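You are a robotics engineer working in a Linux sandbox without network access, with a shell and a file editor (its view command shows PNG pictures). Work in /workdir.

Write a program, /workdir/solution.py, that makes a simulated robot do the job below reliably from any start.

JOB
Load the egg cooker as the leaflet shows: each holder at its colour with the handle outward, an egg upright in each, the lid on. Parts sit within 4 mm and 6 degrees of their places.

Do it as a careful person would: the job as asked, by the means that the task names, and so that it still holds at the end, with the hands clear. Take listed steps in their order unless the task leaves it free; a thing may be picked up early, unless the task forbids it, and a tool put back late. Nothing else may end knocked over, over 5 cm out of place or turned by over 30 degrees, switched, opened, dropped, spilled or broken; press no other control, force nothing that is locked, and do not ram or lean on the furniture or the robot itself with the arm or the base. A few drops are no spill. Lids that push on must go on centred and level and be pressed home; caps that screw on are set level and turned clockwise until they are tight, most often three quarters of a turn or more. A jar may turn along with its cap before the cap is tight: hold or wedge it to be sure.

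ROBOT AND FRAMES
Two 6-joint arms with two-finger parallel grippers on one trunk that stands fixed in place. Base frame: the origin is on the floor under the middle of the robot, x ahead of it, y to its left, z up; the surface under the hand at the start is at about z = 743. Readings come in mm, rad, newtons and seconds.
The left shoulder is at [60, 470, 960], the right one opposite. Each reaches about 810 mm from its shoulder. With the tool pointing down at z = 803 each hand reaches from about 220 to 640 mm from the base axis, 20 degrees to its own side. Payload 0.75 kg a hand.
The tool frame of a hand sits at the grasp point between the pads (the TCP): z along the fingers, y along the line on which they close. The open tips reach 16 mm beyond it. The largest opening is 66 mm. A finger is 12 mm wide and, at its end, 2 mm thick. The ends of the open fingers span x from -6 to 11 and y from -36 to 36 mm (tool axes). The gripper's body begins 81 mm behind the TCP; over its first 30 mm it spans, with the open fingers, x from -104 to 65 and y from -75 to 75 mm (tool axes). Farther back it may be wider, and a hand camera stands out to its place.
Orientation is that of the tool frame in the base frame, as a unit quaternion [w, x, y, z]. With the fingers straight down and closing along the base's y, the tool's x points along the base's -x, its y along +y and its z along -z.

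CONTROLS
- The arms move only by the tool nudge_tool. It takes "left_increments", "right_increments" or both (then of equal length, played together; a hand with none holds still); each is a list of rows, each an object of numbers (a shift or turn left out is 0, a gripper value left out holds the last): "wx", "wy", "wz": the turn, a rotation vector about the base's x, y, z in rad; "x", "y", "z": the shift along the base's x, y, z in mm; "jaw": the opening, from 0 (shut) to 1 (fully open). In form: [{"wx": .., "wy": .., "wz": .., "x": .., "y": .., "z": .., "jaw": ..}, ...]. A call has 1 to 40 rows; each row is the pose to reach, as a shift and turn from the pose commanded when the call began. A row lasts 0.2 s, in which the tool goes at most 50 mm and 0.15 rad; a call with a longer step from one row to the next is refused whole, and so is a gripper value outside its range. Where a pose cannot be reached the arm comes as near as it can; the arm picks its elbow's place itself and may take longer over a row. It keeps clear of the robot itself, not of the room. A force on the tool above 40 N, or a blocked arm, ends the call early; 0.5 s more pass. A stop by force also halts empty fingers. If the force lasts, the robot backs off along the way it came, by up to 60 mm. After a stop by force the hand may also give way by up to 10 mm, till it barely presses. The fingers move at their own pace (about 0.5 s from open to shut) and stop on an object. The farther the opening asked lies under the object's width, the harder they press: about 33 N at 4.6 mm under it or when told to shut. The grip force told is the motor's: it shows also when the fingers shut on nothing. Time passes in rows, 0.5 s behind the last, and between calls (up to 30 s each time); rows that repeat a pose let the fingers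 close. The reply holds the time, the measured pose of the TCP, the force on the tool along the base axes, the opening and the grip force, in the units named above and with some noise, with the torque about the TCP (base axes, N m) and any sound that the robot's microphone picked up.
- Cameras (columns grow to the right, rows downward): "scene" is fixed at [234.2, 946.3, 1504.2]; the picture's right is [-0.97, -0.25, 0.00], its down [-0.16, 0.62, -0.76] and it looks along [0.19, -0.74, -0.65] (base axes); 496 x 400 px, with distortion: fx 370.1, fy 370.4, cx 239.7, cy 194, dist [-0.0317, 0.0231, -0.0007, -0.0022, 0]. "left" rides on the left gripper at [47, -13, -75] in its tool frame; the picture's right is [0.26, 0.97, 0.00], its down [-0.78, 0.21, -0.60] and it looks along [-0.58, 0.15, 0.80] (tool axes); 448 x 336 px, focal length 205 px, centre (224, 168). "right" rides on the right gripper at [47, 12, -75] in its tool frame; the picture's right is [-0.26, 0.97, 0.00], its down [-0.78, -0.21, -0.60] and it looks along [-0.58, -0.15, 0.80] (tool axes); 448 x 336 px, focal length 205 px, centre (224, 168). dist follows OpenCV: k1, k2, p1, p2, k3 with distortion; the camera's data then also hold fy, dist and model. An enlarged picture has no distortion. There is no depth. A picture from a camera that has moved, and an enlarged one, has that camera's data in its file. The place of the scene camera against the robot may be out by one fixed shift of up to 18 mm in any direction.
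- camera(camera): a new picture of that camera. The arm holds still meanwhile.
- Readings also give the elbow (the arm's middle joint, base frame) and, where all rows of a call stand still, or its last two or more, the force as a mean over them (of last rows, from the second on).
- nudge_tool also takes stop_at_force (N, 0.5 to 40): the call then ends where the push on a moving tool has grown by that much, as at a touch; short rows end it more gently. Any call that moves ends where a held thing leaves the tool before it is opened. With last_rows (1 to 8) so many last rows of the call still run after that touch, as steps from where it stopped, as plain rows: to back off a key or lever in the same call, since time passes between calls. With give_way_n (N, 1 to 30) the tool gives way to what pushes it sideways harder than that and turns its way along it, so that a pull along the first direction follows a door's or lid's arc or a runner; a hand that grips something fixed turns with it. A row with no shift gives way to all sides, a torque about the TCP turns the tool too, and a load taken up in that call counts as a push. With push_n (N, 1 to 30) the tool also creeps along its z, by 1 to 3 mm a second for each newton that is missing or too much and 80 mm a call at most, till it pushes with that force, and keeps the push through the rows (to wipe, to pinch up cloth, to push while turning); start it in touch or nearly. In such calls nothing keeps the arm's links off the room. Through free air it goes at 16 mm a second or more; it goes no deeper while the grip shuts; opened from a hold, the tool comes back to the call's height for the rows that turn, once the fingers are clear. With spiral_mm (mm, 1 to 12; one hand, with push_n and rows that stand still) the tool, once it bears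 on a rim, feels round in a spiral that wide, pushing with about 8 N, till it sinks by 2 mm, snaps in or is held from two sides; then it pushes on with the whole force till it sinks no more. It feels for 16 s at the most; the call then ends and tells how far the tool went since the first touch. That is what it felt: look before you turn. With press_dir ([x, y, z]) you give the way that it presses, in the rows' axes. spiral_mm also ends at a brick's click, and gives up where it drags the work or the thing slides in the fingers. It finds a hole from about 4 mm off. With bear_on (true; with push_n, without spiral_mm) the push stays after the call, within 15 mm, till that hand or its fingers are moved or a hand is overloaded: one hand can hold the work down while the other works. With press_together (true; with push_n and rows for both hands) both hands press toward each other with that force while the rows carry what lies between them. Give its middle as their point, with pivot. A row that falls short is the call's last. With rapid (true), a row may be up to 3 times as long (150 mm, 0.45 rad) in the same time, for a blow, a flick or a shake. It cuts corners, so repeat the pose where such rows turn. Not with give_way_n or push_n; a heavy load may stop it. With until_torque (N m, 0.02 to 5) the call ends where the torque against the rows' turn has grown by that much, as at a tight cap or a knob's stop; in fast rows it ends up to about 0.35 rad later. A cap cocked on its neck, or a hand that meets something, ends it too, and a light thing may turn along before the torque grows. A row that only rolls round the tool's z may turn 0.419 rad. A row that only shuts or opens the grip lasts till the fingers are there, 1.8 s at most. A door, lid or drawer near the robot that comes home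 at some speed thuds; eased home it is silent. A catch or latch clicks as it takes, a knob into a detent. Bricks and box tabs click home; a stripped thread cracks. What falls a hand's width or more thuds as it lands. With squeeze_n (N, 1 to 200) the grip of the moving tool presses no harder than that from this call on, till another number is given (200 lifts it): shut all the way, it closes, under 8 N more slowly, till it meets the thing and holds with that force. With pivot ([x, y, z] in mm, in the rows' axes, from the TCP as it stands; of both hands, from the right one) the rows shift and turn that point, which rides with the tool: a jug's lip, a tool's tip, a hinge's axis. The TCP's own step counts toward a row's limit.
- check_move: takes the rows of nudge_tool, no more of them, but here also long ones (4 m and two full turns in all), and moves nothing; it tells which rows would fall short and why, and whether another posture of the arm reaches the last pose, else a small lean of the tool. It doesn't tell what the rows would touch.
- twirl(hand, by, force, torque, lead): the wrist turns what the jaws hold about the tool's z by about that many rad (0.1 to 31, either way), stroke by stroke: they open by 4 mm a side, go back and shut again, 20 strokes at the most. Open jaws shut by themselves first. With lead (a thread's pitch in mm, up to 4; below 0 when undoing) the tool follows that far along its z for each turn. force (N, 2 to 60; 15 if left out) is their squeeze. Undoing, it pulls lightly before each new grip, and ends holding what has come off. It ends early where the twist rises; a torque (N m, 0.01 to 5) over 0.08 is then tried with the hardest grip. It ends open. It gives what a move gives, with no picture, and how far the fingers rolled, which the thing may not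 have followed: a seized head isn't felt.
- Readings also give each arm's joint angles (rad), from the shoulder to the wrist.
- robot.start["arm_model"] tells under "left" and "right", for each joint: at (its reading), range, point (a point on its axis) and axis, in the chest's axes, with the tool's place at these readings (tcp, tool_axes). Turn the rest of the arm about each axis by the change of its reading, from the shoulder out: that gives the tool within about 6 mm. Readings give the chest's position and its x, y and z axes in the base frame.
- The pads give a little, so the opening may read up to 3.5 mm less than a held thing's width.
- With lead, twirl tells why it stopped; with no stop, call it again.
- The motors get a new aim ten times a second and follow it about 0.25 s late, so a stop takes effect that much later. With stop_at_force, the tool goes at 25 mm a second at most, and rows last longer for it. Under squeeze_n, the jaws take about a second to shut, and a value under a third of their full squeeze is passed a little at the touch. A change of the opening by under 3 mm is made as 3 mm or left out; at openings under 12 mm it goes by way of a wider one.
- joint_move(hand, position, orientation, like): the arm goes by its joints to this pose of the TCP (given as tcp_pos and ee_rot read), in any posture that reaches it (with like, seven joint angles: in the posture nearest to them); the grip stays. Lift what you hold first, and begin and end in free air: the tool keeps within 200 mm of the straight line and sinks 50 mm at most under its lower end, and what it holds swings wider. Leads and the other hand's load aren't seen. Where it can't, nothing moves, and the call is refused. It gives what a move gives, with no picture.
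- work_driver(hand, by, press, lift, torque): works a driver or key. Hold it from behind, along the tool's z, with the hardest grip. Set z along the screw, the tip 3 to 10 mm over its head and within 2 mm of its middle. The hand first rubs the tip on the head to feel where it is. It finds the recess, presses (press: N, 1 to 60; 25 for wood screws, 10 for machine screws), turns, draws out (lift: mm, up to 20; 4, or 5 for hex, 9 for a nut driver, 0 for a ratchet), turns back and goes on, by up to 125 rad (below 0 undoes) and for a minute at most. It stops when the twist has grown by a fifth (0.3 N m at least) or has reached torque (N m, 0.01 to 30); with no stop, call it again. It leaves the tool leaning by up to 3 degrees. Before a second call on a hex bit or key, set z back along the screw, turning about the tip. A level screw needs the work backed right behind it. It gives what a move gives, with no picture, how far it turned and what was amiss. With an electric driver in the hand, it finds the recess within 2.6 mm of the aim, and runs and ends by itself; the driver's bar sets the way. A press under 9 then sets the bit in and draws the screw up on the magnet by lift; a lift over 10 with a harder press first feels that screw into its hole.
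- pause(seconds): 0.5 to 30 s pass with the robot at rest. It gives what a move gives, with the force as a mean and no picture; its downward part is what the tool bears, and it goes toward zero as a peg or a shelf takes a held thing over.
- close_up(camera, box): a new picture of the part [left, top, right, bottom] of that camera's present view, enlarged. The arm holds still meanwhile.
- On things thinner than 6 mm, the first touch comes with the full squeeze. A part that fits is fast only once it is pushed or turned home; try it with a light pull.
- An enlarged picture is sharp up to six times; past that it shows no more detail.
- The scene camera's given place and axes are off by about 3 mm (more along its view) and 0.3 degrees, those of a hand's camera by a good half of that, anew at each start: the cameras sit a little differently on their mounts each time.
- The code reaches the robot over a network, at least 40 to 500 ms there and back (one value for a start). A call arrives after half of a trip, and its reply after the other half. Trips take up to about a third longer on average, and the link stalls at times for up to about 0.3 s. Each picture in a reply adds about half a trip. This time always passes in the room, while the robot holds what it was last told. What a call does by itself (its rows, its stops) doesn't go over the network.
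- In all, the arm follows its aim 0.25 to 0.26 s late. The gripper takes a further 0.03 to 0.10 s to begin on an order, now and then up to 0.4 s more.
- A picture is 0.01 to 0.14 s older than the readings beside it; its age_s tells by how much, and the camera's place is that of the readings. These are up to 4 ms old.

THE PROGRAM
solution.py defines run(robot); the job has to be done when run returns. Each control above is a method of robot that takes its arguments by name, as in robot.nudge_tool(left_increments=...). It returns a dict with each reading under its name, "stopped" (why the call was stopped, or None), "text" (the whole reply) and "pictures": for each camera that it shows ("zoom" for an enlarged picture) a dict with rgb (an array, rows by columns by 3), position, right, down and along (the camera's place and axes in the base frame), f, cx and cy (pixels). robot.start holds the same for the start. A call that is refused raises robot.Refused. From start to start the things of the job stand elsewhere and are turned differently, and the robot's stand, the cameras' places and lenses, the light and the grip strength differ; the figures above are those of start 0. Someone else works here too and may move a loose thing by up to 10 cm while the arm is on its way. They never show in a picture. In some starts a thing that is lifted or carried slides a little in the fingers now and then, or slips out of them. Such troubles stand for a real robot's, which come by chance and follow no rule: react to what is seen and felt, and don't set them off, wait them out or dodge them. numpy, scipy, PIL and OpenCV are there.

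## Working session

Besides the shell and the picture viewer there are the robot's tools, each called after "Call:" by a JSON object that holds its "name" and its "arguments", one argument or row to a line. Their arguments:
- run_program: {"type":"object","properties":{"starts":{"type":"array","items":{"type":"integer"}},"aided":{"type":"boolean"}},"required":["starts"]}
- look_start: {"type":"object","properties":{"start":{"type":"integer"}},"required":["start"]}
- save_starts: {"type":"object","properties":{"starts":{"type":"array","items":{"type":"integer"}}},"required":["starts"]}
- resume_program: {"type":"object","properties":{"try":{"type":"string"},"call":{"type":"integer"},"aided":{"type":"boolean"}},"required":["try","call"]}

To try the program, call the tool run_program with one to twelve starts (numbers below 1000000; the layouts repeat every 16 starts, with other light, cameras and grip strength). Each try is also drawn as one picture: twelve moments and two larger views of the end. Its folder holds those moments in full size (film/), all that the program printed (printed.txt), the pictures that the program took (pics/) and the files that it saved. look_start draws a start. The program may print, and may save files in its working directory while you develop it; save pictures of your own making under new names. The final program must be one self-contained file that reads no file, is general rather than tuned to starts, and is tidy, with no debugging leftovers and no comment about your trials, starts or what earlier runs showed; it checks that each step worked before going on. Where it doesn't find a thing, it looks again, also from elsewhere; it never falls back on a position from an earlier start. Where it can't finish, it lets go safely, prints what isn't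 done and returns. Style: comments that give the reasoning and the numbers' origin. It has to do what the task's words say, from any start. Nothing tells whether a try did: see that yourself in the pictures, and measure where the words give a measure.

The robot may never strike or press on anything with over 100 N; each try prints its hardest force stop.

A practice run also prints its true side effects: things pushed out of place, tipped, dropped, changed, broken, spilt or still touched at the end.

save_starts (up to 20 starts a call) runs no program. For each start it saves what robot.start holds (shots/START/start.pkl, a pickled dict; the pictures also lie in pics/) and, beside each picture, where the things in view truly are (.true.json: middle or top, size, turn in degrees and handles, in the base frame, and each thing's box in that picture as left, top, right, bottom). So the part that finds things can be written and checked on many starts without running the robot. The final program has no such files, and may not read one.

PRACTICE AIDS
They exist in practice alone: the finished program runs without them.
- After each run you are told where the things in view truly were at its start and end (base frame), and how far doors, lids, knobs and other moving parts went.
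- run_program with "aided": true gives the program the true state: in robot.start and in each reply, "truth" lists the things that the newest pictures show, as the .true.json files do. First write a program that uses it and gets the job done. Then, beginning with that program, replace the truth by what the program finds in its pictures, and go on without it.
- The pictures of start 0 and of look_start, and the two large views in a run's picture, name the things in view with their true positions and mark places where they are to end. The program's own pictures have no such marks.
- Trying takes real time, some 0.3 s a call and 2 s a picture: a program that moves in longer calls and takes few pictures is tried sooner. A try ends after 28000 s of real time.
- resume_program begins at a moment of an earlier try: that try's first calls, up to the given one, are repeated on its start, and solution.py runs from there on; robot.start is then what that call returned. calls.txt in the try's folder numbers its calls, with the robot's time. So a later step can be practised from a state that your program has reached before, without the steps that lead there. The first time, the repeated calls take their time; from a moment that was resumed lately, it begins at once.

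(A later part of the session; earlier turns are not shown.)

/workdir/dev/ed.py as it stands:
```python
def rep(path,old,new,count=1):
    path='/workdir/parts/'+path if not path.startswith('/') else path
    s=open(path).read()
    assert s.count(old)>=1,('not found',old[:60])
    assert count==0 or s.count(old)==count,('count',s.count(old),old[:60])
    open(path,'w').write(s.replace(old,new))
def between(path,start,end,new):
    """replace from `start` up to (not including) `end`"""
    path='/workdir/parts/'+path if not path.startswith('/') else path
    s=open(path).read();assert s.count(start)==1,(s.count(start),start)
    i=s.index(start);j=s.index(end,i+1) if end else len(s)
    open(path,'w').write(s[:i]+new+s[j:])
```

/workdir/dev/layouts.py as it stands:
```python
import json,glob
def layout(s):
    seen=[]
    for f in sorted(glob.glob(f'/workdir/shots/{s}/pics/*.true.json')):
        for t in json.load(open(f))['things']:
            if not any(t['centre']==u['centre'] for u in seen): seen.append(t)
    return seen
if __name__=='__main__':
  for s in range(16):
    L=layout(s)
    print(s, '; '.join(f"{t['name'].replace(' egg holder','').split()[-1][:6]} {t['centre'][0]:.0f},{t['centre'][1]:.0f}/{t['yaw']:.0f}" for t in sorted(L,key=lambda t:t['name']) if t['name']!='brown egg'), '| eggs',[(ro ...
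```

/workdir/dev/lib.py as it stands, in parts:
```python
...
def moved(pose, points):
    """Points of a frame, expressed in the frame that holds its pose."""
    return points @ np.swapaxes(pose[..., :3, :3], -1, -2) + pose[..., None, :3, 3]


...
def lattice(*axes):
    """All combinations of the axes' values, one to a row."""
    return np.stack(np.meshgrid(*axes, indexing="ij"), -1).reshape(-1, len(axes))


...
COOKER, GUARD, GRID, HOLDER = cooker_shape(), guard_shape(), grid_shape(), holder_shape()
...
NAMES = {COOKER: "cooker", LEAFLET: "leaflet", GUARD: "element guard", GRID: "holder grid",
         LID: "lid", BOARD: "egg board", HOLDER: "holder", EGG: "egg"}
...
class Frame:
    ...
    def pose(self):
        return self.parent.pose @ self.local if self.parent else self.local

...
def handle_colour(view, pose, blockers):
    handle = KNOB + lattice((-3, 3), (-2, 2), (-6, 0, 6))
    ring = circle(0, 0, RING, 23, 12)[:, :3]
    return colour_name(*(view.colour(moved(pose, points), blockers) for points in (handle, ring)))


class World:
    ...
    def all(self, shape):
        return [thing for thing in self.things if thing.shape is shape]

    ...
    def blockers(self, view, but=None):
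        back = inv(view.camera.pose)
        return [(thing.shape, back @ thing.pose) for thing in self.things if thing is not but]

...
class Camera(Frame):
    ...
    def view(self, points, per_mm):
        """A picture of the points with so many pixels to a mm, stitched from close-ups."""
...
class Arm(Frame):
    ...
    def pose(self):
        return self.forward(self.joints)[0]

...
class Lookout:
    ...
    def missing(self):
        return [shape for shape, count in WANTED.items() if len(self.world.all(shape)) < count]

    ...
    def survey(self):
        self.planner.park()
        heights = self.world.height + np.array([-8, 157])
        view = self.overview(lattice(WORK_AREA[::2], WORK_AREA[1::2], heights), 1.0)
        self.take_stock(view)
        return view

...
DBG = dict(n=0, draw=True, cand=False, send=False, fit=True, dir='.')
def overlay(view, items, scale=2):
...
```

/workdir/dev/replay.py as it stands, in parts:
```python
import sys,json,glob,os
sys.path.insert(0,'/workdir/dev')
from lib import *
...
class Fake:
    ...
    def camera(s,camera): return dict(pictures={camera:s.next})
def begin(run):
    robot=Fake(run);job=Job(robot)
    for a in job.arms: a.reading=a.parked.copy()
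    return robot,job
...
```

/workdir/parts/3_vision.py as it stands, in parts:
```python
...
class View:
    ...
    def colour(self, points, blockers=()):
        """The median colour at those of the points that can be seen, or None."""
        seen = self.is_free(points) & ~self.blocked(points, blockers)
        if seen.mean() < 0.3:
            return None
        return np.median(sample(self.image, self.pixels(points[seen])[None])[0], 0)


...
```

Call:
{"name": "run_program", "arguments": {
  "starts": [0,3,5,6,9,10,11,15],
  "aided": true
}}

```text
start 0: the program crashed; ended at 169 s after 64 calls; force stops 0; side effects: none; picture: runs/027_start0/film.png
truly, at the start (base frame, mm): element guard middle [271.0, 272.0, 760.0], turned 39.0 degrees; holder grid middle [564.0, 351.0, 769.0], turned 69.0 degrees; red egg holder middle [641.0, -173.0, 800.0], turned 75.0 degrees; brown egg middle [503.0, -405.0, 777.0], turned -63.0 degrees; yellow egg holder middle [338.0, 41.0, 800.0], turned -119.0 degrees; brown egg middle [533.0, -464.0, 777.0], turned -63.0 degrees; green egg holder middle [552.0, -212.0, 800.0], turned 117.0 degrees; brown egg middle [562.0, -375.0, 777.0], turned -63.0 degrees; blue egg holder middle [464.0, -261.0, 800.0], turned -83.0 degrees; brown egg middle [592.0, -434.0, 777.0], turned -63.0 degrees; white egg holder middle [590.0, -53.0, 800.0], turned -50.0 degrees; brown egg middle [774.0, -271.0, 771.0], turned -164.0 degrees; black egg holder middle [364.0, -203.0, 800.0], turned 152.0 degrees; brown egg middle [700.0, -253.0, 771.0], turned -104.0 degrees; cooker lid middle [667.0, 592.0, 759.0], turned -176.0 degrees
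truly, at the end (base frame, mm): element guard middle [271.0, 272.0, 760.0], turned 39.0 degrees; holder grid middle [564.0, 351.0, 769.0], turned 69.0 degrees; red egg holder middle [641.0, -173.0, 800.0], turned 75.0 degrees; brown egg middle [503.0, -405.0, 777.0], turned -63.0 degrees; yellow egg holder middle [338.0, 41.0, 800.0], turned -119.0 degrees; brown egg middle [533.0, -464.0, 777.0], turned -63.0 degrees; green egg holder middle [552.0, -212.0, 800.0], turned 117.0 degrees; brown egg middle [562.0, -375.0, 777.0], turned -63.0 degrees; blue egg holder middle [464.0, -261.0, 800.0], turned -83.0 degrees; brown egg middle [592.0, -434.0, 777.0], turned -63.0 degrees; white egg holder middle [590.0, -53.0, 800.0], turned -50.0 degrees; brown egg middle [774.0, -271.0, 771.0], turned -164.0 degrees; black egg holder middle [364.0, -203.0, 800.0], turned 152.0 degrees; brown egg middle [700.0, -253.0, 771.0], turned -104.0 degrees; cooker lid middle [667.0, 592.0, 759.0], turned -176.0 degrees
Traceback (most recent call last):
  File "solution.py", line 1930, in run
    job.load()
    ~~~~~~~~^^
  File "solution.py", line 1903, in load
    self.attempt(self.bring, step)
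    ~~~~~~~~~~~~^^^^^^^^^^^^^^^^^^
  File "solution.py", line 1887, in attempt
    return action(*arguments)
  File "solution.py", line 1846, in bring
    arm, grasp, turn, target = self.planner.first_leg(thing, start, goal)
                               ~~~~~~~~~~~~~~~~~~~~~~^^^^^^^^^^^^^^^^^^^^
  File "solution.py", line 1301, in first_leg
    blind = [self.blindness(arm, thing.shape) for arm in self.arms]
             ~~~~~~~~~~~~~~^^^^^^^^^^^^^^^^^^
  File "solution.py", line 1267, in blindness
    costs.append((max(90 - len(view.visible(shape, pose, [])), 0) / 22) ** 2)
                               ~~~~~~~~~~~~^^^^^^^^^^^^^^^^^
  File "solution.py", line 398, in visible
    edges = edges[self.is_free(moved(pose, edges[:, :3]))]
                  ~~~~~~~~~~~~^^^^^^^^^^^^^^^^^^^^^^^^^^^
  File "solution.py", line 393, in is_free
    return sample(self.free, self.pixels(points)[None], cv2.INTER_NEAREST)[0] > 0
           ~~~~~~^^^^^^^^^^^^^^^^^^^^^^^^^^^^^^^^^^^^^^^^^^^^^^^^^^^^^^^^^
  File "solution.py", line 366, in sample
    return cv2.remap(image, np.asarray(pixels, np.float32), None, method, borderMode=border)
           ~~~~~~~~~^^^^^^^^^^^^^^^^^^^^^^^^^^^^^^^^^^^^^^^^^^^^^^^^^^^^^^^^^^^^^^^^^^^^^^^^
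cv2.error: OpenCV(4.12.0) /io/opencv/modules/imgproc/src/imgwarp.cpp:1703: error: (-215:Assertion failed) !_map1.empty() in function 'remap'

start 3: the program ran to its end; ended at 4763 s after 2219 calls; force stops 0; side effects: none; picture: runs/027_start3/film.png
truly, at the start (base frame, mm): element guard middle [311.0, 236.0, 755.0], turned -110.0 degrees; holder grid middle [552.0, 350.0, 764.0], turned -111.0 degrees; red egg holder middle [637.0, -292.0, 795.0], turned 96.0 degrees; brown egg middle [582.0, -388.0, 773.0], turned -79.0 degrees; yellow egg holder middle [371.0, -92.0, 795.0], turned -179.0 degrees; brown egg middle [412.0, -437.0, 767.0], turned -95.0 degrees; green egg holder middle [621.0, -183.0, 795.0], turned 77.0 degrees; brown egg middle [647.0, -375.0, 773.0], turned -79.0 degrees; blue egg holder middle [352.0, -182.0, 795.0], turned 152.0 degrees; brown egg middle [660.0, -439.0, 773.0], turned -79.0 degrees; white egg holder middle [626.0, -94.0, 795.0], turned -170.0 degrees; brown egg middle [712.0, -362.0, 773.0], turned -79.0 degrees; black egg holder middle [479.0, -151.0, 795.0], turned -163.0 degrees; brown egg middle [725.0, -426.0, 773.0], turned -79.0 degrees; cooker lid middle [593.0, 563.0, 754.0], turned 13.0 degrees
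truly, at the end (base frame, mm): element guard middle [516.0, 65.0, 785.0], turned 98.0 degrees; holder grid middle [516.0, 63.0, 806.0], turned 98.0 degrees; red egg holder middle [464.0, 126.0, 837.0], turned 97.0 degrees; brown egg middle [544.0, 66.0, 821.0], turned -75.0 degrees; yellow egg holder middle [473.0, 58.0, 837.0], turned 97.0 degrees; brown egg middle [563.0, -1.0, 814.0], turned 50.0 degrees; green egg holder middle [483.0, -12.0, 837.0], turned 98.0 degrees; brown egg middle [392.0, 5.0, 760.0], turned -137.0 degrees; blue egg holder middle [548.0, 139.0, 837.0], turned -82.0 degrees; brown egg middle [478.0, 59.0, 814.0], turned -79.0 degrees; white egg holder middle [528.0, 63.0, 838.0], turned -80.0 degrees; brown egg middle [469.0, 126.0, 814.0], turned 132.0 degrees; black egg holder middle [568.0, 0.0, 837.0], turned -82.0 degrees; brown egg middle [723.0, -426.0, 773.0], turned -79.0 degrees; cooker lid middle [593.0, 563.0, 754.0], turned 13.0 degrees
Trouble: the left arm cannot reach that pose
Trouble: the egg did not stay where it was put
Trouble: no hand can bring the egg to its place
Trouble: the left arm cannot reach that pose
Trouble: the left arm did not finish its move: stopped in row 7 (left hand): the held thing left the tool; the commanded pose is now the measured one
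Trouble: no hand can bring the egg to its place
Trouble: the fingers shut to 0.0 mm instead of on the white holder
Trouble: no hand can bring the egg to its place
Trouble: the fingers shut to 0.0 mm instead of on the white holder
Trouble: no hand can bring the egg to its place
Trouble: the fingers shut to 3.9 mm instead of on the white holder
Trouble: the fingers shut to 0.0 mm instead of on the white holder
Trouble: no hand can bring the egg to its place
Trouble: the fingers shut to 4.0 mm instead of on the white holder
Trouble: the fingers shut to 3.0 mm instead of on the white holder
Trouble: no hand can bring the egg to its place
Trouble: the fingers shut to 3.6 mm instead of on the white holder
Trouble: the fingers shut to 2.5 mm instead of on the white holder
Trouble: no hand can bring the egg to its place
Trouble: the fingers shut to 3.9 mm instead of on the white holder
Trouble: the fingers shut to 0.0 mm instead of on the white holder
Trouble: no hand can bring the egg to its place
Giving up: nothing more may go in while a part is out of its place
Not in place: the holder for the white mark, the holder for the white mark, the egg for the green mark, the lid
END offset [-4.5 -2.2 -0.9] guard:1.8/0 grid:0.2/0 holder:1.3/0,1.8/0,0.9/0,1.1/0,1.4/0 egg:1.4/2,13.0/45,1.4/1,1.7/1 lid:

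start 5: the program ran to its end; ended at 1997 s after 1297 calls; force stops 0; side effects: none; picture: runs/027_start5/film.png
truly, at the start (base frame, mm): element guard middle [394.0, 415.0, 761.0], turned 84.0 degrees; holder grid middle [784.0, 405.0, 770.0], turned 21.0 degrees; red egg holder middle [563.0, -200.0, 801.0], turned 80.0 degrees; brown egg middle [369.0, -207.0, 772.0], turned -80.0 degrees; yellow egg holder middle [385.0, -75.0, 801.0], turned 104.0 degrees; brown egg middle [444.0, -275.0, 772.0], turned 35.0 degrees; green egg holder middle [616.0, -109.0, 801.0], turned -19.0 degrees; brown egg middle [627.0, -308.0, 778.0], turned -75.0 degrees; blue egg holder middle [459.0, -187.0, 801.0], turned 5.0 degrees; brown egg middle [644.0, -372.0, 778.0], turned -75.0 degrees; white egg holder middle [616.0, -24.0, 801.0], turned 88.0 degrees; brown egg middle [690.0, -291.0, 778.0], turned -75.0 degrees; black egg holder middle [350.0, 42.0, 801.0], turned -58.0 degrees; brown egg middle [708.0, -354.0, 778.0], turned -75.0 degrees; cooker lid middle [676.0, 653.0, 760.0], turned -5.0 degrees
truly, at the end (base frame, mm): element guard middle [513.0, 145.0, 791.0], turned 89.0 degrees; holder grid middle [512.0, 143.0, 812.0], turned -91.0 degrees; red egg holder middle [472.0, 213.0, 843.0], turned 89.0 degrees; brown egg middle [369.0, -207.0, 772.0], turned -80.0 degrees; yellow egg holder middle [468.0, 144.0, 843.0], turned 89.0 degrees; brown egg middle [444.0, -275.0, 772.0], turned 35.0 degrees; green egg holder middle [680.0, -16.0, 770.0], turned -33.0 degrees; brown egg middle [627.0, -308.0, 778.0], turned -75.0 degrees; blue egg holder middle [556.0, 212.0, 843.0], turned -91.0 degrees; brown egg middle [644.0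, -372.0, 778.0], turned -75.0 degrees; white egg holder middle [554.0, 142.0, 843.0], turned -91.0 degrees; brown egg middle [690.0, -291.0, 778.0], turned -75.0 degrees; black egg holder middle [553.0, 72.0, 843.0], turned -91.0 degrees; brown egg middle [708.0, -354.0, 778.0], turned -75.0 degrees; cooker lid middle [676.0, 653.0, 760.0], turned -5.0 degrees
Trouble: the right arm did not finish its move: stopped in row 9 (right hand): the held thing left the tool; the commanded pose is now the measured one
Trouble: no hand can bring the green holder to its place
Trouble: no hand can bring the green holder to its place
Trouble: no hand can bring the green holder to its place
Trouble: no hand can bring the green holder to its place
Trouble: no hand can bring the green holder to its place
Trouble: no hand can bring the green holder to its place
Trouble: no hand can bring the green holder to its place
Giving up: nothing more may go in while a part is out of its place
Not in place: the holder for the green mark, the egg for the black mark, the egg for the white mark, the egg for the blue mark, the egg for the green mark, the egg for the yellow mark, the egg for the red mark, the lid
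END offset [-5.5 -4.8  0.4] guard:2.1/0 grid:0.2/0 holder:1.1/0,2.0/0,1.9/0,0.4/0,2.5/0 egg: lid:

start 6: the program crashed; ended at 229 s after 127 calls; force stops 0; side effects: none; picture: runs/027_start6/film.png
truly, at the start (base frame, mm): element guard middle [458.0, 400.0, 748.0], turned -114.0 degrees; holder grid middle [747.0, 425.0, 757.0], turned -158.0 degrees; red egg holder middle [595.0, -194.0, 788.0], turned 101.0 degrees; brown egg middle [547.0, -299.0, 766.0], turned -84.0 degrees; yellow egg holder middle [364.0, 39.0, 788.0], turned -138.0 degrees; brown egg middle [470.0, -420.0, 760.0], turned 153.0 degrees; green egg holder middle [585.0, -119.0, 788.0], turned 94.0 degrees; brown egg middle [613.0, -291.0, 766.0], turned -84.0 degrees; blue egg holder middle [450.0, -252.0, 788.0], turned -92.0 degrees; brown egg middle [631.0, -436.0, 760.0], turned 13.0 degrees; white egg holder middle [617.0, -37.0, 788.0], turned 124.0 degrees; brown egg middle [678.0, -284.0, 766.0], turned -84.0 degrees; black egg holder middle [399.0, -98.0, 788.0], turned -96.0 degrees; brown egg middle [774.0, -363.0, 760.0], turned -60.0 degrees; cooker lid middle [408.0, 620.0, 747.0], turned 0.0 degrees
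truly, at the end (base frame, mm): element guard middle [517.0, 130.0, 778.0], turned -85.0 degrees; holder grid middle [747.0, 425.0, 757.0], turned -158.0 degrees; red egg holder middle [595.0, -194.0, 788.0], turned 101.0 degrees; brown egg middle [547.0, -299.0, 766.0], turned -84.0 degrees; yellow egg holder middle [364.0, 39.0, 788.0], turned -138.0 degrees; brown egg middle [470.0, -420.0, 760.0], turned 153.0 degrees; green egg holder middle [585.0, -119.0, 788.0], turned 94.0 degrees; brown egg middle [613.0, -291.0, 766.0], turned -84.0 degrees; blue egg holder middle [450.0, -252.0, 788.0], turned -92.0 degrees; brown egg middle [631.0, -436.0, 760.0], turned 13.0 degrees; white egg holder middle [617.0, -37.0, 788.0], turned 124.0 degrees; brown egg middle [678.0, -284.0, 766.0], turned -84.0 degrees; black egg holder middle [399.0, -98.0, 788.0], turned -96.0 degrees; brown egg middle [774.0, -363.0, 760.0], turned -60.0 degrees; cooker lid middle [408.0, 620.0, 747.0], turned 0.0 degrees
Traceback (most recent call last):
  File "solution.py", line 1930, in run
    job.load()
    ~~~~~~~~^^
  File "solution.py", line 1903, in load
    self.attempt(self.bring, step)
    ~~~~~~~~~~~~^^^^^^^^^^^^^^^^^^
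  File "solution.py", line 1887, in attempt
    return action(*arguments)
  File "solution.py", line 1846, in bring
    arm, grasp, turn, target = self.planner.first_leg(thing, start, goal)
                               ~~~~~~~~~~~~~~~~~~~~~~^^^^^^^^^^^^^^^^^^^^
  File "solution.py", line 1301, in first_leg
    blind = [self.blindness(arm, thing.shape) for arm in self.arms]
             ~~~~~~~~~~~~~~^^^^^^^^^^^^^^^^^^
  File "solution.py", line 1267, in blindness
    costs.append((max(90 - len(view.visible(shape, pose, [])), 0) / 22) ** 2)
                               ~~~~~~~~~~~~^^^^^^^^^^^^^^^^^
  File "solution.py", line 398, in visible
    edges = edges[self.is_free(moved(pose, edges[:, :3]))]
                  ~~~~~~~~~~~~^^^^^^^^^^^^^^^^^^^^^^^^^^^
  File "solution.py", line 393, in is_free
    return sample(self.free, self.pixels(points)[None], cv2.INTER_NEAREST)[0] > 0
           ~~~~~~^^^^^^^^^^^^^^^^^^^^^^^^^^^^^^^^^^^^^^^^^^^^^^^^^^^^^^^^^
  File "solution.py", line 366, in sample
    return cv2.remap(image, np.asarray(pixels, np.float32), None, method, borderMode=border)
           ~~~~~~~~~^^^^^^^^^^^^^^^^^^^^^^^^^^^^^^^^^^^^^^^^^^^^^^^^^^^^^^^^^^^^^^^^^^^^^^^^
cv2.error: OpenCV(4.12.0) /io/opencv/modules/imgproc/src/imgwarp.cpp:1703: error: (-215:Assertion failed) !_map1.empty() in function 'remap'

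start 9: the program crashed; ended at 264 s after 112 calls; force stops 0; side effects: none; picture: runs/027_start9/film.png
truly, at the start (base frame, mm): element guard middle [308.0, 450.0, 752.0], turned -97.0 degrees; holder grid middle [521.0, 484.0, 761.0], turned 110.0 degrees; red egg holder middle [670.0, 38.0, 792.0], turned -57.0 degrees; brown egg middle [520.0, -238.0, 770.0], turned -68.0 degrees; yellow egg holder middle [326.0, 115.0, 792.0], turned 30.0 degrees; brown egg middle [545.0, -299.0, 770.0], turned -68.0 degrees; green egg holder middle [530.0, -35.0, 792.0], turned 128.0 degrees; brown egg middle [581.0, -213.0, 770.0], turned -68.0 degrees; blue egg holder middle [538.0, -113.0, 792.0], turned -84.0 degrees; brown egg middle [606.0, -274.0, 770.0], turned -68.0 degrees; white egg holder middle [581.0, 59.0, 792.0], turned -77.0 degrees; brown egg middle [730.0, -152.0, 764.0], turned 106.0 degrees; black egg holder middle [315.0, -14.0, 792.0], turned -149.0 degrees; brown egg middle [667.0, -249.0, 770.0], turned -68.0 degrees; cooker lid middle [443.0, 723.0, 751.0], turned 99.0 degrees
truly, at the end (base frame, mm): element guard middle [479.0, 214.0, 782.0], turned -77.0 degrees; holder grid middle [521.0, 484.0, 761.0], turned 110.0 degrees; red egg holder middle [670.0, 38.0, 792.0], turned -57.0 degrees; brown egg middle [520.0, -238.0, 770.0], turned -68.0 degrees; yellow egg holder middle [326.0, 115.0, 792.0], turned 30.0 degrees; brown egg middle [545.0, -299.0, 770.0], turned -68.0 degrees; green egg holder middle [530.0, -35.0, 792.0], turned 128.0 degrees; brown egg middle [581.0, -213.0, 770.0], turned -68.0 degrees; blue egg holder middle [538.0, -113.0, 792.0], turned -84.0 degrees; brown egg middle [606.0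, -274.0, 770.0], turned -68.0 degrees; white egg holder middle [581.0, 59.0, 792.0], turned -77.0 degrees; brown egg middle [730.0, -152.0, 764.0], turned 106.0 degrees; black egg holder middle [315.0, -14.0, 792.0], turned -149.0 degrees; brown egg middle [667.0, -249.0, 770.0], turned -68.0 degrees; cooker lid middle [443.0, 723.0, 751.0], turned 99.0 degrees
Traceback (most recent call last):
  File "solution.py", line 1930, in run
    job.load()
    ~~~~~~~~^^
  File "solution.py", line 1903, in load
    self.attempt(self.bring, step)
    ~~~~~~~~~~~~^^^^^^^^^^^^^^^^^^
  File "solution.py", line 1887, in attempt
    return action(*arguments)
  File "solution.py", line 1846, in bring
    arm, grasp, turn, target = self.planner.first_leg(thing, start, goal)
                               ~~~~~~~~~~~~~~~~~~~~~~^^^^^^^^^^^^^^^^^^^^
  File "solution.py", line 1301, in first_leg
    blind = [self.blindness(arm, thing.shape) for arm in self.arms]
             ~~~~~~~~~~~~~~^^^^^^^^^^^^^^^^^^
  File "solution.py", line 1267, in blindness
    costs.append((max(90 - len(view.visible(shape, pose, [])), 0) / 22) ** 2)
                               ~~~~~~~~~~~~^^^^^^^^^^^^^^^^^
  File "solution.py", line 398, in visible
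    edges = edges[self.is_free(moved(pose, edges[:, :3]))]
                  ~~~~~~~~~~~~^^^^^^^^^^^^^^^^^^^^^^^^^^^
  File "solution.py", line 393, in is_free
    return sample(self.free, self.pixels(points)[None], cv2.INTER_NEAREST)[0] > 0
           ~~~~~~^^^^^^^^^^^^^^^^^^^^^^^^^^^^^^^^^^^^^^^^^^^^^^^^^^^^^^^^^
  File "solution.py", line 366, in sample
    return cv2.remap(image, np.asarray(pixels, np.float32), None, method, borderMode=border)
           ~~~~~~~~~^^^^^^^^^^^^^^^^^^^^^^^^^^^^^^^^^^^^^^^^^^^^^^^^^^^^^^^^^^^^^^^^^^^^^^^^
cv2.error: OpenCV(4.12.0) /io/opencv/modules/imgproc/src/imgwarp.cpp:1703: error: (-215:Assertion failed) !_map1.empty() in function 'remap'

start 10: the program ran to its end; ended at 360 s after 166 calls; force stops 0; side effects: none; picture: runs/027_start10/film.png
truly, at the start (base frame, mm): element guard middle [505.0, 334.0, 753.0], turned 4.0 degrees; holder grid middle [749.0, 289.0, 762.0], turned 77.0 degrees; red egg holder middle [581.0, -246.0, 793.0], turned 91.0 degrees; brown egg middle [383.0, -343.0, 764.0], turned 83.0 degrees; yellow egg holder middle [408.0, -34.0, 793.0], turned -146.0 degrees; brown egg middle [337.0, -400.0, 764.0], turned -87.0 degrees; green egg holder middle [626.0, -166.0, 793.0], turned 89.0 degrees; brown egg middle [590.0, -349.0, 770.0], turned -102.0 degrees; blue egg holder middle [310.0, -189.0, 793.0], turned -106.0 degrees; brown egg middle [577.0, -414.0, 770.0], turned -102.0 degrees; white egg holder middle [600.0, -76.0, 793.0], turned -89.0 degrees; brown egg middle [655.0, -363.0, 770.0], turned -102.0 degrees; black egg holder middle [420.0, -143.0, 793.0], turned -114.0 degrees; brown egg middle [641.0, -427.0, 770.0], turned -102.0 degrees; cooker lid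 middle [711.0, 528.0, 752.0], turned 138.0 degrees; egg board middle [583.0, -381.0, 746.0], turned -102.0 degrees
truly, at the end (base frame, mm): element guard middle [505.0, 334.0, 753.0], turned 4.0 degrees; holder grid middle [749.0, 289.0, 762.0], turned 77.0 degrees; red egg holder middle [581.0, -246.0, 793.0], turned 91.0 degrees; brown egg middle [383.0, -343.0, 764.0], turned 83.0 degrees; yellow egg holder middle [408.0, -34.0, 793.0], turned -146.0 degrees; brown egg middle [337.0, -400.0, 764.0], turned -87.0 degrees; green egg holder middle [626.0, -166.0, 793.0], turned 89.0 degrees; brown egg middle [590.0, -349.0, 770.0], turned -102.0 degrees; blue egg holder middle [310.0, -189.0, 793.0], turned -106.0 degrees; brown egg middle [577.0, -414.0, 770.0], turned -102.0 degrees; white egg holder middle [600.0, -76.0, 793.0], turned -89.0 degrees; brown egg middle [655.0, -363.0, 770.0], turned -102.0 degrees; black egg holder middle [420.0, -143.0, 793.0], turned -114.0 degrees; brown egg middle [641.0, -427.0, 770.0], turned -102.0 degrees; cooker lid middle [711.0, 528.0, 752.0], turned 138.0 degrees
Trouble: the left arm did not finish its move: left hand out of reach, approached as far as the arm can
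Trouble: the left arm did not finish its move: left hand out of reach, approached as far as the arm can
Trouble: the left arm did not finish its move: left hand out of reach, approached as far as the arm can
Trouble: the left arm did not finish its move: left hand out of reach, approached as far as the arm can
Trouble: the left arm did not finish its move: left hand out of reach, approached as far as the arm can
Giving up: one trouble follows another
Not in place: the element guard, the holder grid, the holder for the red mark, the holder for the yellow mark, the holder for the green mark, the holder for the blue mark, the holder for the white mark, the holder for the black mark, the egg for the red mark, the egg for the yellow mark, the egg for the green mark, the egg for the blue mark, the egg for the white mark, the egg for the black mark, the lid

start 11: the program ran to its end; ended at 314 s after 187 calls; force stops 0; side effects: none; picture: runs/027_start11/film.png
truly, at the start (base frame, mm): element guard middle [405.0, 359.0, 763.0], turned -120.0 degrees; holder grid middle [729.0, 399.0, 772.0], turned -170.0 degrees; red egg holder middle [588.0, -230.0, 803.0], turned 99.0 degrees; brown egg middle [590.0, -338.0, 780.0], turned -90.0 degrees; yellow egg holder middle [349.0, 77.0, 803.0], turned -68.0 degrees; brown egg middle [496.0, -311.0, 774.0], turned -62.0 degrees; green egg holder middle [631.0, -122.0, 803.0], turned 94.0 degrees; brown egg middle [656.0, -338.0, 780.0], turned -90.0 degrees; blue egg holder middle [374.0, -197.0, 803.0], turned 170.0 degrees; brown egg middle [656.0, -404.0, 780.0], turned -90.0 degrees; white egg holder middle [624.0, -45.0, 803.0], turned -90.0 degrees; brown egg middle [722.0, -338.0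, 780.0], turned -90.0 degrees; black egg holder middle [457.0, -111.0, 803.0], turned -69.0 degrees; brown egg middle [722.0, -404.0, 780.0], turned -90.0 degrees; cooker lid middle [608.0, 601.0, 762.0], turned -169.0 degrees
truly, at the end (base frame, mm): element guard middle [405.0, 359.0, 763.0], turned -120.0 degrees; holder grid middle [729.0, 399.0, 772.0], turned -170.0 degrees; red egg holder middle [588.0, -230.0, 803.0], turned 99.0 degrees; brown egg middle [590.0, -338.0, 780.0], turned -90.0 degrees; yellow egg holder middle [349.0, 77.0, 803.0], turned -68.0 degrees; brown egg middle [496.0, -311.0, 774.0], turned -62.0 degrees; green egg holder middle [631.0, -122.0, 803.0], turned 94.0 degrees; brown egg middle [656.0, -338.0, 780.0], turned -90.0 degrees; blue egg holder middle [374.0, -197.0, 803.0], turned 170.0 degrees; brown egg middle [656.0, -404.0, 780.0], turned -90.0 degrees; white egg holder middle [624.0, -45.0, 803.0], turned -90.0 degrees; brown egg middle [722.0, -338.0, 780.0], turned -90.0 degrees; black egg holder middle [457.0, -111.0, 803.0], turned -69.0 degrees; brown egg middle [722.0, -404.0, 780.0], turned -90.0 degrees; cooker lid middle [608.0, 601.0, 762.0], turned -169.0 degrees
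Trouble: the right arm did not finish its move: right hand out of reach, approached as far as the arm can
Trouble: the right arm did not finish its move: right hand out of reach, approached as far as the arm can
Trouble: the right arm did not finish its move: right hand out of reach, approached as far as the arm can
Trouble: the right arm did not finish its move: right hand out of reach, approached as far as the arm can
Trouble: the right arm did not finish its move: right hand out of reach, approached as far as the arm can
Giving up: one trouble follows another
Not in place: the element guard, the holder grid, the holder for the black mark, the holder for the white mark, the holder for the blue mark, the holder for the green mark, the holder for the yellow mark, the holder for the red mark, the egg for the black mark, the egg for the white mark, the egg for the blue mark, the egg for the green mark, the egg for the yellow mark, the egg for the red mark, the lid

start 15: the program ran to its end; ended at 436 s after 245 calls; force stops 0; side effects: none; picture: runs/027_start15/film.png
truly, at the start (base frame, mm): element guard middle [325.0, 354.0, 761.0], turned -129.0 degrees; holder grid middle [659.0, 376.0, 770.0], turned -88.0 degrees; red egg holder middle [609.0, -266.0, 801.0], turned 116.0 degrees; brown egg middle [468.0, -382.0, 778.0], turned -91.0 degrees; yellow egg holder middle [305.0, -33.0, 801.0], turned 113.0 degrees; brown egg middle [466.0, -448.0, 778.0], turned -91.0 degrees; green egg holder middle [637.0, -149.0, 801.0], turned 106.0 degrees; brown egg middle [534.0, -384.0, 778.0], turned -91.0 degrees; blue egg holder middle [348.0, -166.0, 801.0], turned -147.0 degrees; brown egg middle [532.0, -450.0, 778.0], turned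 -91.0 degrees; white egg holder middle [675.0, -41.0, 801.0], turned 60.0 degrees; brown egg middle [600.0, -385.0, 778.0], turned -91.0 degrees; black egg holder middle [488.0, -146.0, 801.0], turned 84.0 degrees; brown egg middle [711.0, -322.0, 772.0], turned -101.0 degrees; cooker lid middle [536.0, 576.0, 760.0], turned -11.0 degrees; egg board middle [533.0, -417.0, 754.0], turned -91.0 degrees
truly, at the end (base frame, mm): element guard middle [325.0, 354.0, 761.0], turned -129.0 degrees; holder grid middle [659.0, 376.0, 770.0], turned -88.0 degrees; red egg holder middle [609.0, -266.0, 801.0], turned 116.0 degrees; brown egg middle [468.0, -382.0, 778.0], turned -91.0 degrees; yellow egg holder middle [305.0, -33.0, 801.0], turned 113.0 degrees; brown egg middle [466.0, -448.0, 778.0], turned -91.0 degrees; green egg holder middle [637.0, -149.0, 801.0], turned 106.0 degrees; brown egg middle [534.0, -384.0, 778.0], turned -91.0 degrees; blue egg holder middle [348.0, -166.0, 801.0], turned -147.0 degrees; brown egg middle [532.0, -450.0, 778.0], turned -91.0 degrees; white egg holder middle [675.0, -41.0, 801.0], turned 60.0 degrees; brown egg middle [600.0, -385.0, 778.0], turned -91.0 degrees; black egg holder middle [488.0, -146.0, 801.0], turned 84.0 degrees; brown egg middle [711.0, -322.0, 772.0], turned -101.0 degrees; cooker lid middle [536.0, 576.0, 760.0], turned -11.0 degrees
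Trouble: the left arm did not finish its move: left hand out of reach, approached as far as the arm can
Trouble: the right arm did not finish its move: right hand out of reach, approached as far as the arm can
Trouble: the right arm did not finish its move: right hand out of reach, approached as far as the arm can
Trouble: the right arm did not finish its move: right hand out of reach, approached as far as the arm can
Trouble: the right arm did not finish its move: right hand out of reach, approached as far as the arm can
Giving up: one trouble follows another
Not in place: the element guard, the holder grid, the holder for the black mark, the holder for the white mark, the holder for the blue mark, the holder for the green mark, the holder for the yellow mark, the holder for the red mark, the egg for the black mark, the egg for the white mark, the egg for the blue mark, the egg for the green mark, the egg for the yellow mark, the egg for the red mark, the lid
```

```bash
cd /workdir; for s in 10 11 15; do echo == $s; grep -E "send|TROUBLE|search|forget|found|absent" runs/027_start$s/log.txt | grep -v "^\[1[0-9]\] found" | cut -c1-330 | head -14; done; sed -n 1,60p runs/027_start11/calls.txt | cut -c1-140 | grep -v close_up | head -30
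```

```text
== 10
[171] absent red holder 0.8 780
[171] search [310.  720.  756.6] ['holder']
      send left t=190.6 rows=18 tcp=[144.5 419.7 951. ] F=[2.2, -2.8, -0.8] w=66.1 g=0.0 ["left hand out of reach, approached as far as the arm can: row 18 (row 18: the arm would meet the robot's body; short by 6.0 mm and 0.105 rad)"]
[191] TROUBLE the left arm did not finish its move: left hand out of reach, approached as far as the arm can
[202] search [310.  720.  756.6] ['holder']
      send left t=229.8 rows=18 tcp=[144.7 420.  950.9] F=[2.1, -2.2, 0.3] w=66.1 g=0.0 ["left hand out of reach, approached as far as the arm can: row 18 (row 18: the arm would meet the robot's body; short by 7.0 mm and 0.122 rad)"]
[230] TROUBLE the left arm did not finish its move: left hand out of reach, approached as far as the arm can
[241] search [310.  720.  756.5] ['holder']
      send left t=269.5 rows=18 tcp=[144.  420.1 950.8] F=[1.6, -2.7, 0.5] w=66.1 g=0.0 ["left hand out of reach, approached as far as the arm can: row 18 (row 18: the arm would meet the robot's body; short by 7.0 mm and 0.122 rad)"]
[270] TROUBLE the left arm did not finish its move: left hand out of reach, approached as far as the arm can
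[281] search [310.  720.  756.5] ['holder']
      send left t=308.8 rows=18 tcp=[144.5 420.1 950.9] F=[1.9, -2.3, 0.1] w=66.1 g=0.1 ["left hand out of reach, approached as far as the arm can: row 18 (row 18: the arm would meet the robot's body; short by 7.0 mm and 0.122 rad)"]
[309] TROUBLE the left arm did not finish its move: left hand out of reach, approached as far as the arm can
[320] search [310.  720.  756.5] ['holder']
== 11
[151] search [ 270.  -480.   765.7] ['egg']
      send right t=175.3 rows=26 tcp=[  98.9 -399.7  961.9] F=[-1.6, 13.1, 10.0] w=65.5 g=0.1 ["right hand out of reach, approached as far as the arm can: row 15 (row 15: the arm would meet the robot's body; short by 2.0 mm and 0.07 rad)"]
[175] TROUBLE the right arm did not finish its move: right hand out of reach, approached as far as the arm can
[189] search [ 270.  -480.   766.1] ['egg']
      send right t=206.5 rows=26 tcp=[ 100.1 -400.7  962.9] F=[-0.9, 11.5, 9.3] w=65.5 g=0.0 ["right hand out of reach, approached as far as the arm can: row 15 (row 15: the arm would meet the robot's body; short by 2.0 mm and 0.087 rad)"]
[206] TROUBLE the right arm did not finish its move: right hand out of reach, approached as far as the arm can
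[220] search [ 270.  -480.   766.1] ['egg']
      send right t=237.6 rows=26 tcp=[  99.6 -400.6  962.8] F=[-1.3, 12.6, 9.7] w=65.5 g=0.0 ["right hand out of reach, approached as far as the arm can: row 15 (row 15: the arm would meet the robot's body; short by 2.0 mm and 0.052 rad)"]
[238] TROUBLE the right arm did not finish its move: right hand out of reach, approached as far as the arm can
[251] search [ 270.  -480.   766.2] ['egg']
      send right t=269.1 rows=26 tcp=[ 100.4 -401.7  962.4] F=[-1.5, 10.1, 7.3] w=65.6 g=0.0 ["right hand out of reach, approached as far as the arm can: row 16 (row 16: the arm would meet the robot's body; short by 4.0 mm and 0.14 rad)"]
[269] TROUBLE the right arm did not finish its move: right hand out of reach, approached as far as the arm can
[282] search [ 270.  -480.   766.2] ['egg']
      send right t=300.3 rows=26 tcp=[  99.3 -401.4  962.1] F=[-0.5, 10.0, 8.5] w=65.6 g=0.1 ["right hand out of reach, approached as far as the arm can: row 16 (row 16: the arm would meet the robot's body; short by 3.0 mm and 0.122 rad)"]
== 15
[144] search [310.  320.  764.6] ['element guard', 'holder']
[147] found element guard [326.6 353.  762. ] 0
      send left t=155.2 rows=14 tcp=[ 64.4 540.2 984.7] F=[1.7, 2.9, 0.4] w=65.9 g=0.0 ["left hand out of reach, approached as far as the arm can: row 8 (row 8: the arm would meet the robot's body; short by 3.0 mm and 0.017 rad)"]
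[155] TROUBLE the left arm did not finish its move: left hand out of reach, approached as far as the arm can
[161] found blue holder [ 350.8 -169.4  801.9] 0
[161] search [310.   40.  764.9] ['holder']
[191] found yellow holder [307.3 -34.1 802.2] 0
[191] search [ 270.  -240.   764.9] ['holder']
      send right t=227.0 rows=20 tcp=[ 114.1 -524.8  981.3] F=[2.2, -3.1, -0.1] w=65.9 g=0.0 ["right hand out of reach, approached as far as the arm can: row 5 (row 5: the arm would meet the robot's body; short by 5.0 mm and 0.105 rad)"]
[227] TROUBLE the right arm did not finish its move: right hand out of reach, approached as far as the arm can
[233] search [310. 120. 765.] ['holder']
[259] search [ 270. -280.  765.] ['holder']
      send right t=295.3 rows=19 tcp=[ 110.1 -525.8  964.4] F=[0.6, -3.8, 0.7] w=65.9 g=0.0 ["right hand out of reach, approached as far as the arm can: row 17 (row 17: the arm would meet the robot's body; short by 2.0 mm and 0.087 rad)"]
[295] TROUBLE the right arm did not finish its move: right hand out of reach, approached as far as the arm can
1 0.8 s joint_move
2 1.5 s joint_move
3 6.1 s nudge_tool
4 10.7 s nudge_tool
5 14.4 s nudge_tool
27 51.4 s nudge_tool
28 55.8 s nudge_tool
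29 55.9 s camera
30 59.9 s nudge_tool
31 63.5 s nudge_tool
32 63.5 s camera
33 68.8 s nudge_tool
34 68.9 s camera
35 73.1 s nudge_tool
36 76.7 s nudge_tool
37 76.7 s camera
38 80.3 s nudge_tool
39 83.7 s nudge_tool
40 83.8 s camera
41 87.8 s nudge_tool
42 91.1 s nudge_tool
43 94.9 s nudge_tool
44 98.5 s nudge_tool
45 98.5 s camera
46 103.7 s nudge_tool
47 108.4 s nudge_tool
48 113.2 s nudge_tool
49 113.2 s camera
50 118.2 s nudge_tool
51 122.7 s nudge_tool
```

```bash
cd /workdir && cat > /tmp/e.py <<'EOF'
import sys; sys.path.insert(0,'/workdir/dev')
from ed import *
rep('3_vision.py','''    return cv2.remap(image''','''    if not np.size(pixels):
        return np.zeros(np.shape(pixels)[:2] + image.shape[2:])
    return cv2.remap(image''')
EOF
python3 /tmp/e.py; python3 build.py lib; cat > dev/off14.py <<'EOF'
from replay import *
import lib
from layouts import layout
DBG.update(draw=False,screen=True,fit=False); lib.debug_say=lambda *a:None
for run in sys.argv[1:]:
    n=int(run.split('start')[1]);T=layout(n)
    C=[]
    lib.debug_cand=lambda view,shape,pose,q,h,need:C.append((shape,moved(view.camera.pose@pose,shape.corners).mean(0),q,h,need,handle_colour(view,pose,job.world.blockers(view)) if shape is HOLDER else view.colour(moved(pose, lattice((-8, 0, 8), (-8, 0, 8), (26, 38))))))
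    robot,job=begin(run);v=job.lookout.survey()
    print(run,[NAMES[s] for s in job.lookout.missing()],job.lookout.scene.pose[:3,3],[t.colour for t in job.world.all(HOLDER)])
    for t in T:
        if min(norm(x.middle-t['centre']) for x in job.world.things)>35:
            print('  missing',t['name'],t['centre'])
            for c in C:
                if NAMES[c[0]].split()[-1]==t['name'].split()[-1] and norm(c[1]-t['centre'])<40: print('      ',c[1],round(c[2],2),c[3],round(c[4]),c[5])
    b=inv(v.camera.pose)
    im=overlay(v,[(t.shape,b@t.pose,job.world.blockers(v,t)) for t in job.world.things],1)
    cv2.imwrite(f'/workdir/v/s{n}.jpg',im)
EOF
cd dev; export OMP_NUM_THREADS=1; (python3 off14.py ../runs/027_start{10,11} > /tmp/a & python3 off14.py ../runs/027_start{15,9} > /tmp/b; wait); cat /tmp/a /tmp/b; cd ..; python3 -c "
import cv2,numpy as np
ims=[cv2.imread(f'v/s{n}.jpg') for n in (10,11,15,9)]
print([i.shape for i in ims])
ims=[cv2.resize(i,(900,640),interpolation=cv2.INTER_AREA) for i in ims]
cv2.imwrite('v/m.jpg',np.vstack([np.hstack(ims[:2]),np.hstack(ims[2:])]))"
```

```text
../runs/027_start10 ['holder'] [ 153.3  859.6 2069.7] ['yellow', 'red', 'blue', 'black', 'green']
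  missing white egg holder [600.0, -76.0, 793.0]
../runs/027_start11 ['egg'] [-255.6 -526.9 2208.3] ['yellow', 'white', 'blue', 'green', 'black', 'red']
  missing brown egg [722.0, -404.0, 780.0]
       [ 720. -420.  777.] 0.57 23 19 [162.4  97.1  59.7]
       [ 721.1 -419.8  775.4] 0.57 21 19 [162.7  97.3  59.8]
       [ 722.2 -419.6  773.6] 0.54 19 19 [162.1  96.7  59.3]
../runs/027_start15 ['element guard', 'holder'] [  71.7  868.7 1524.4] ['red', 'black', 'green']
  missing element guard [325.0, 354.0, 761.0]
  missing yellow egg holder [305.0, -33.0, 801.0]
  missing blue egg holder [348.0, -166.0, 801.0]
  missing white egg holder [675.0, -41.0, 801.0]
../runs/027_start9 [] [  119.3 -1120.8  1921.3] ['yellow', 'red', 'white', 'green', 'blue', 'black']
[(1799, 1739, 3), (1661, 2136, 3), (1854, 2030, 3), (1761, 1587, 3)]
```

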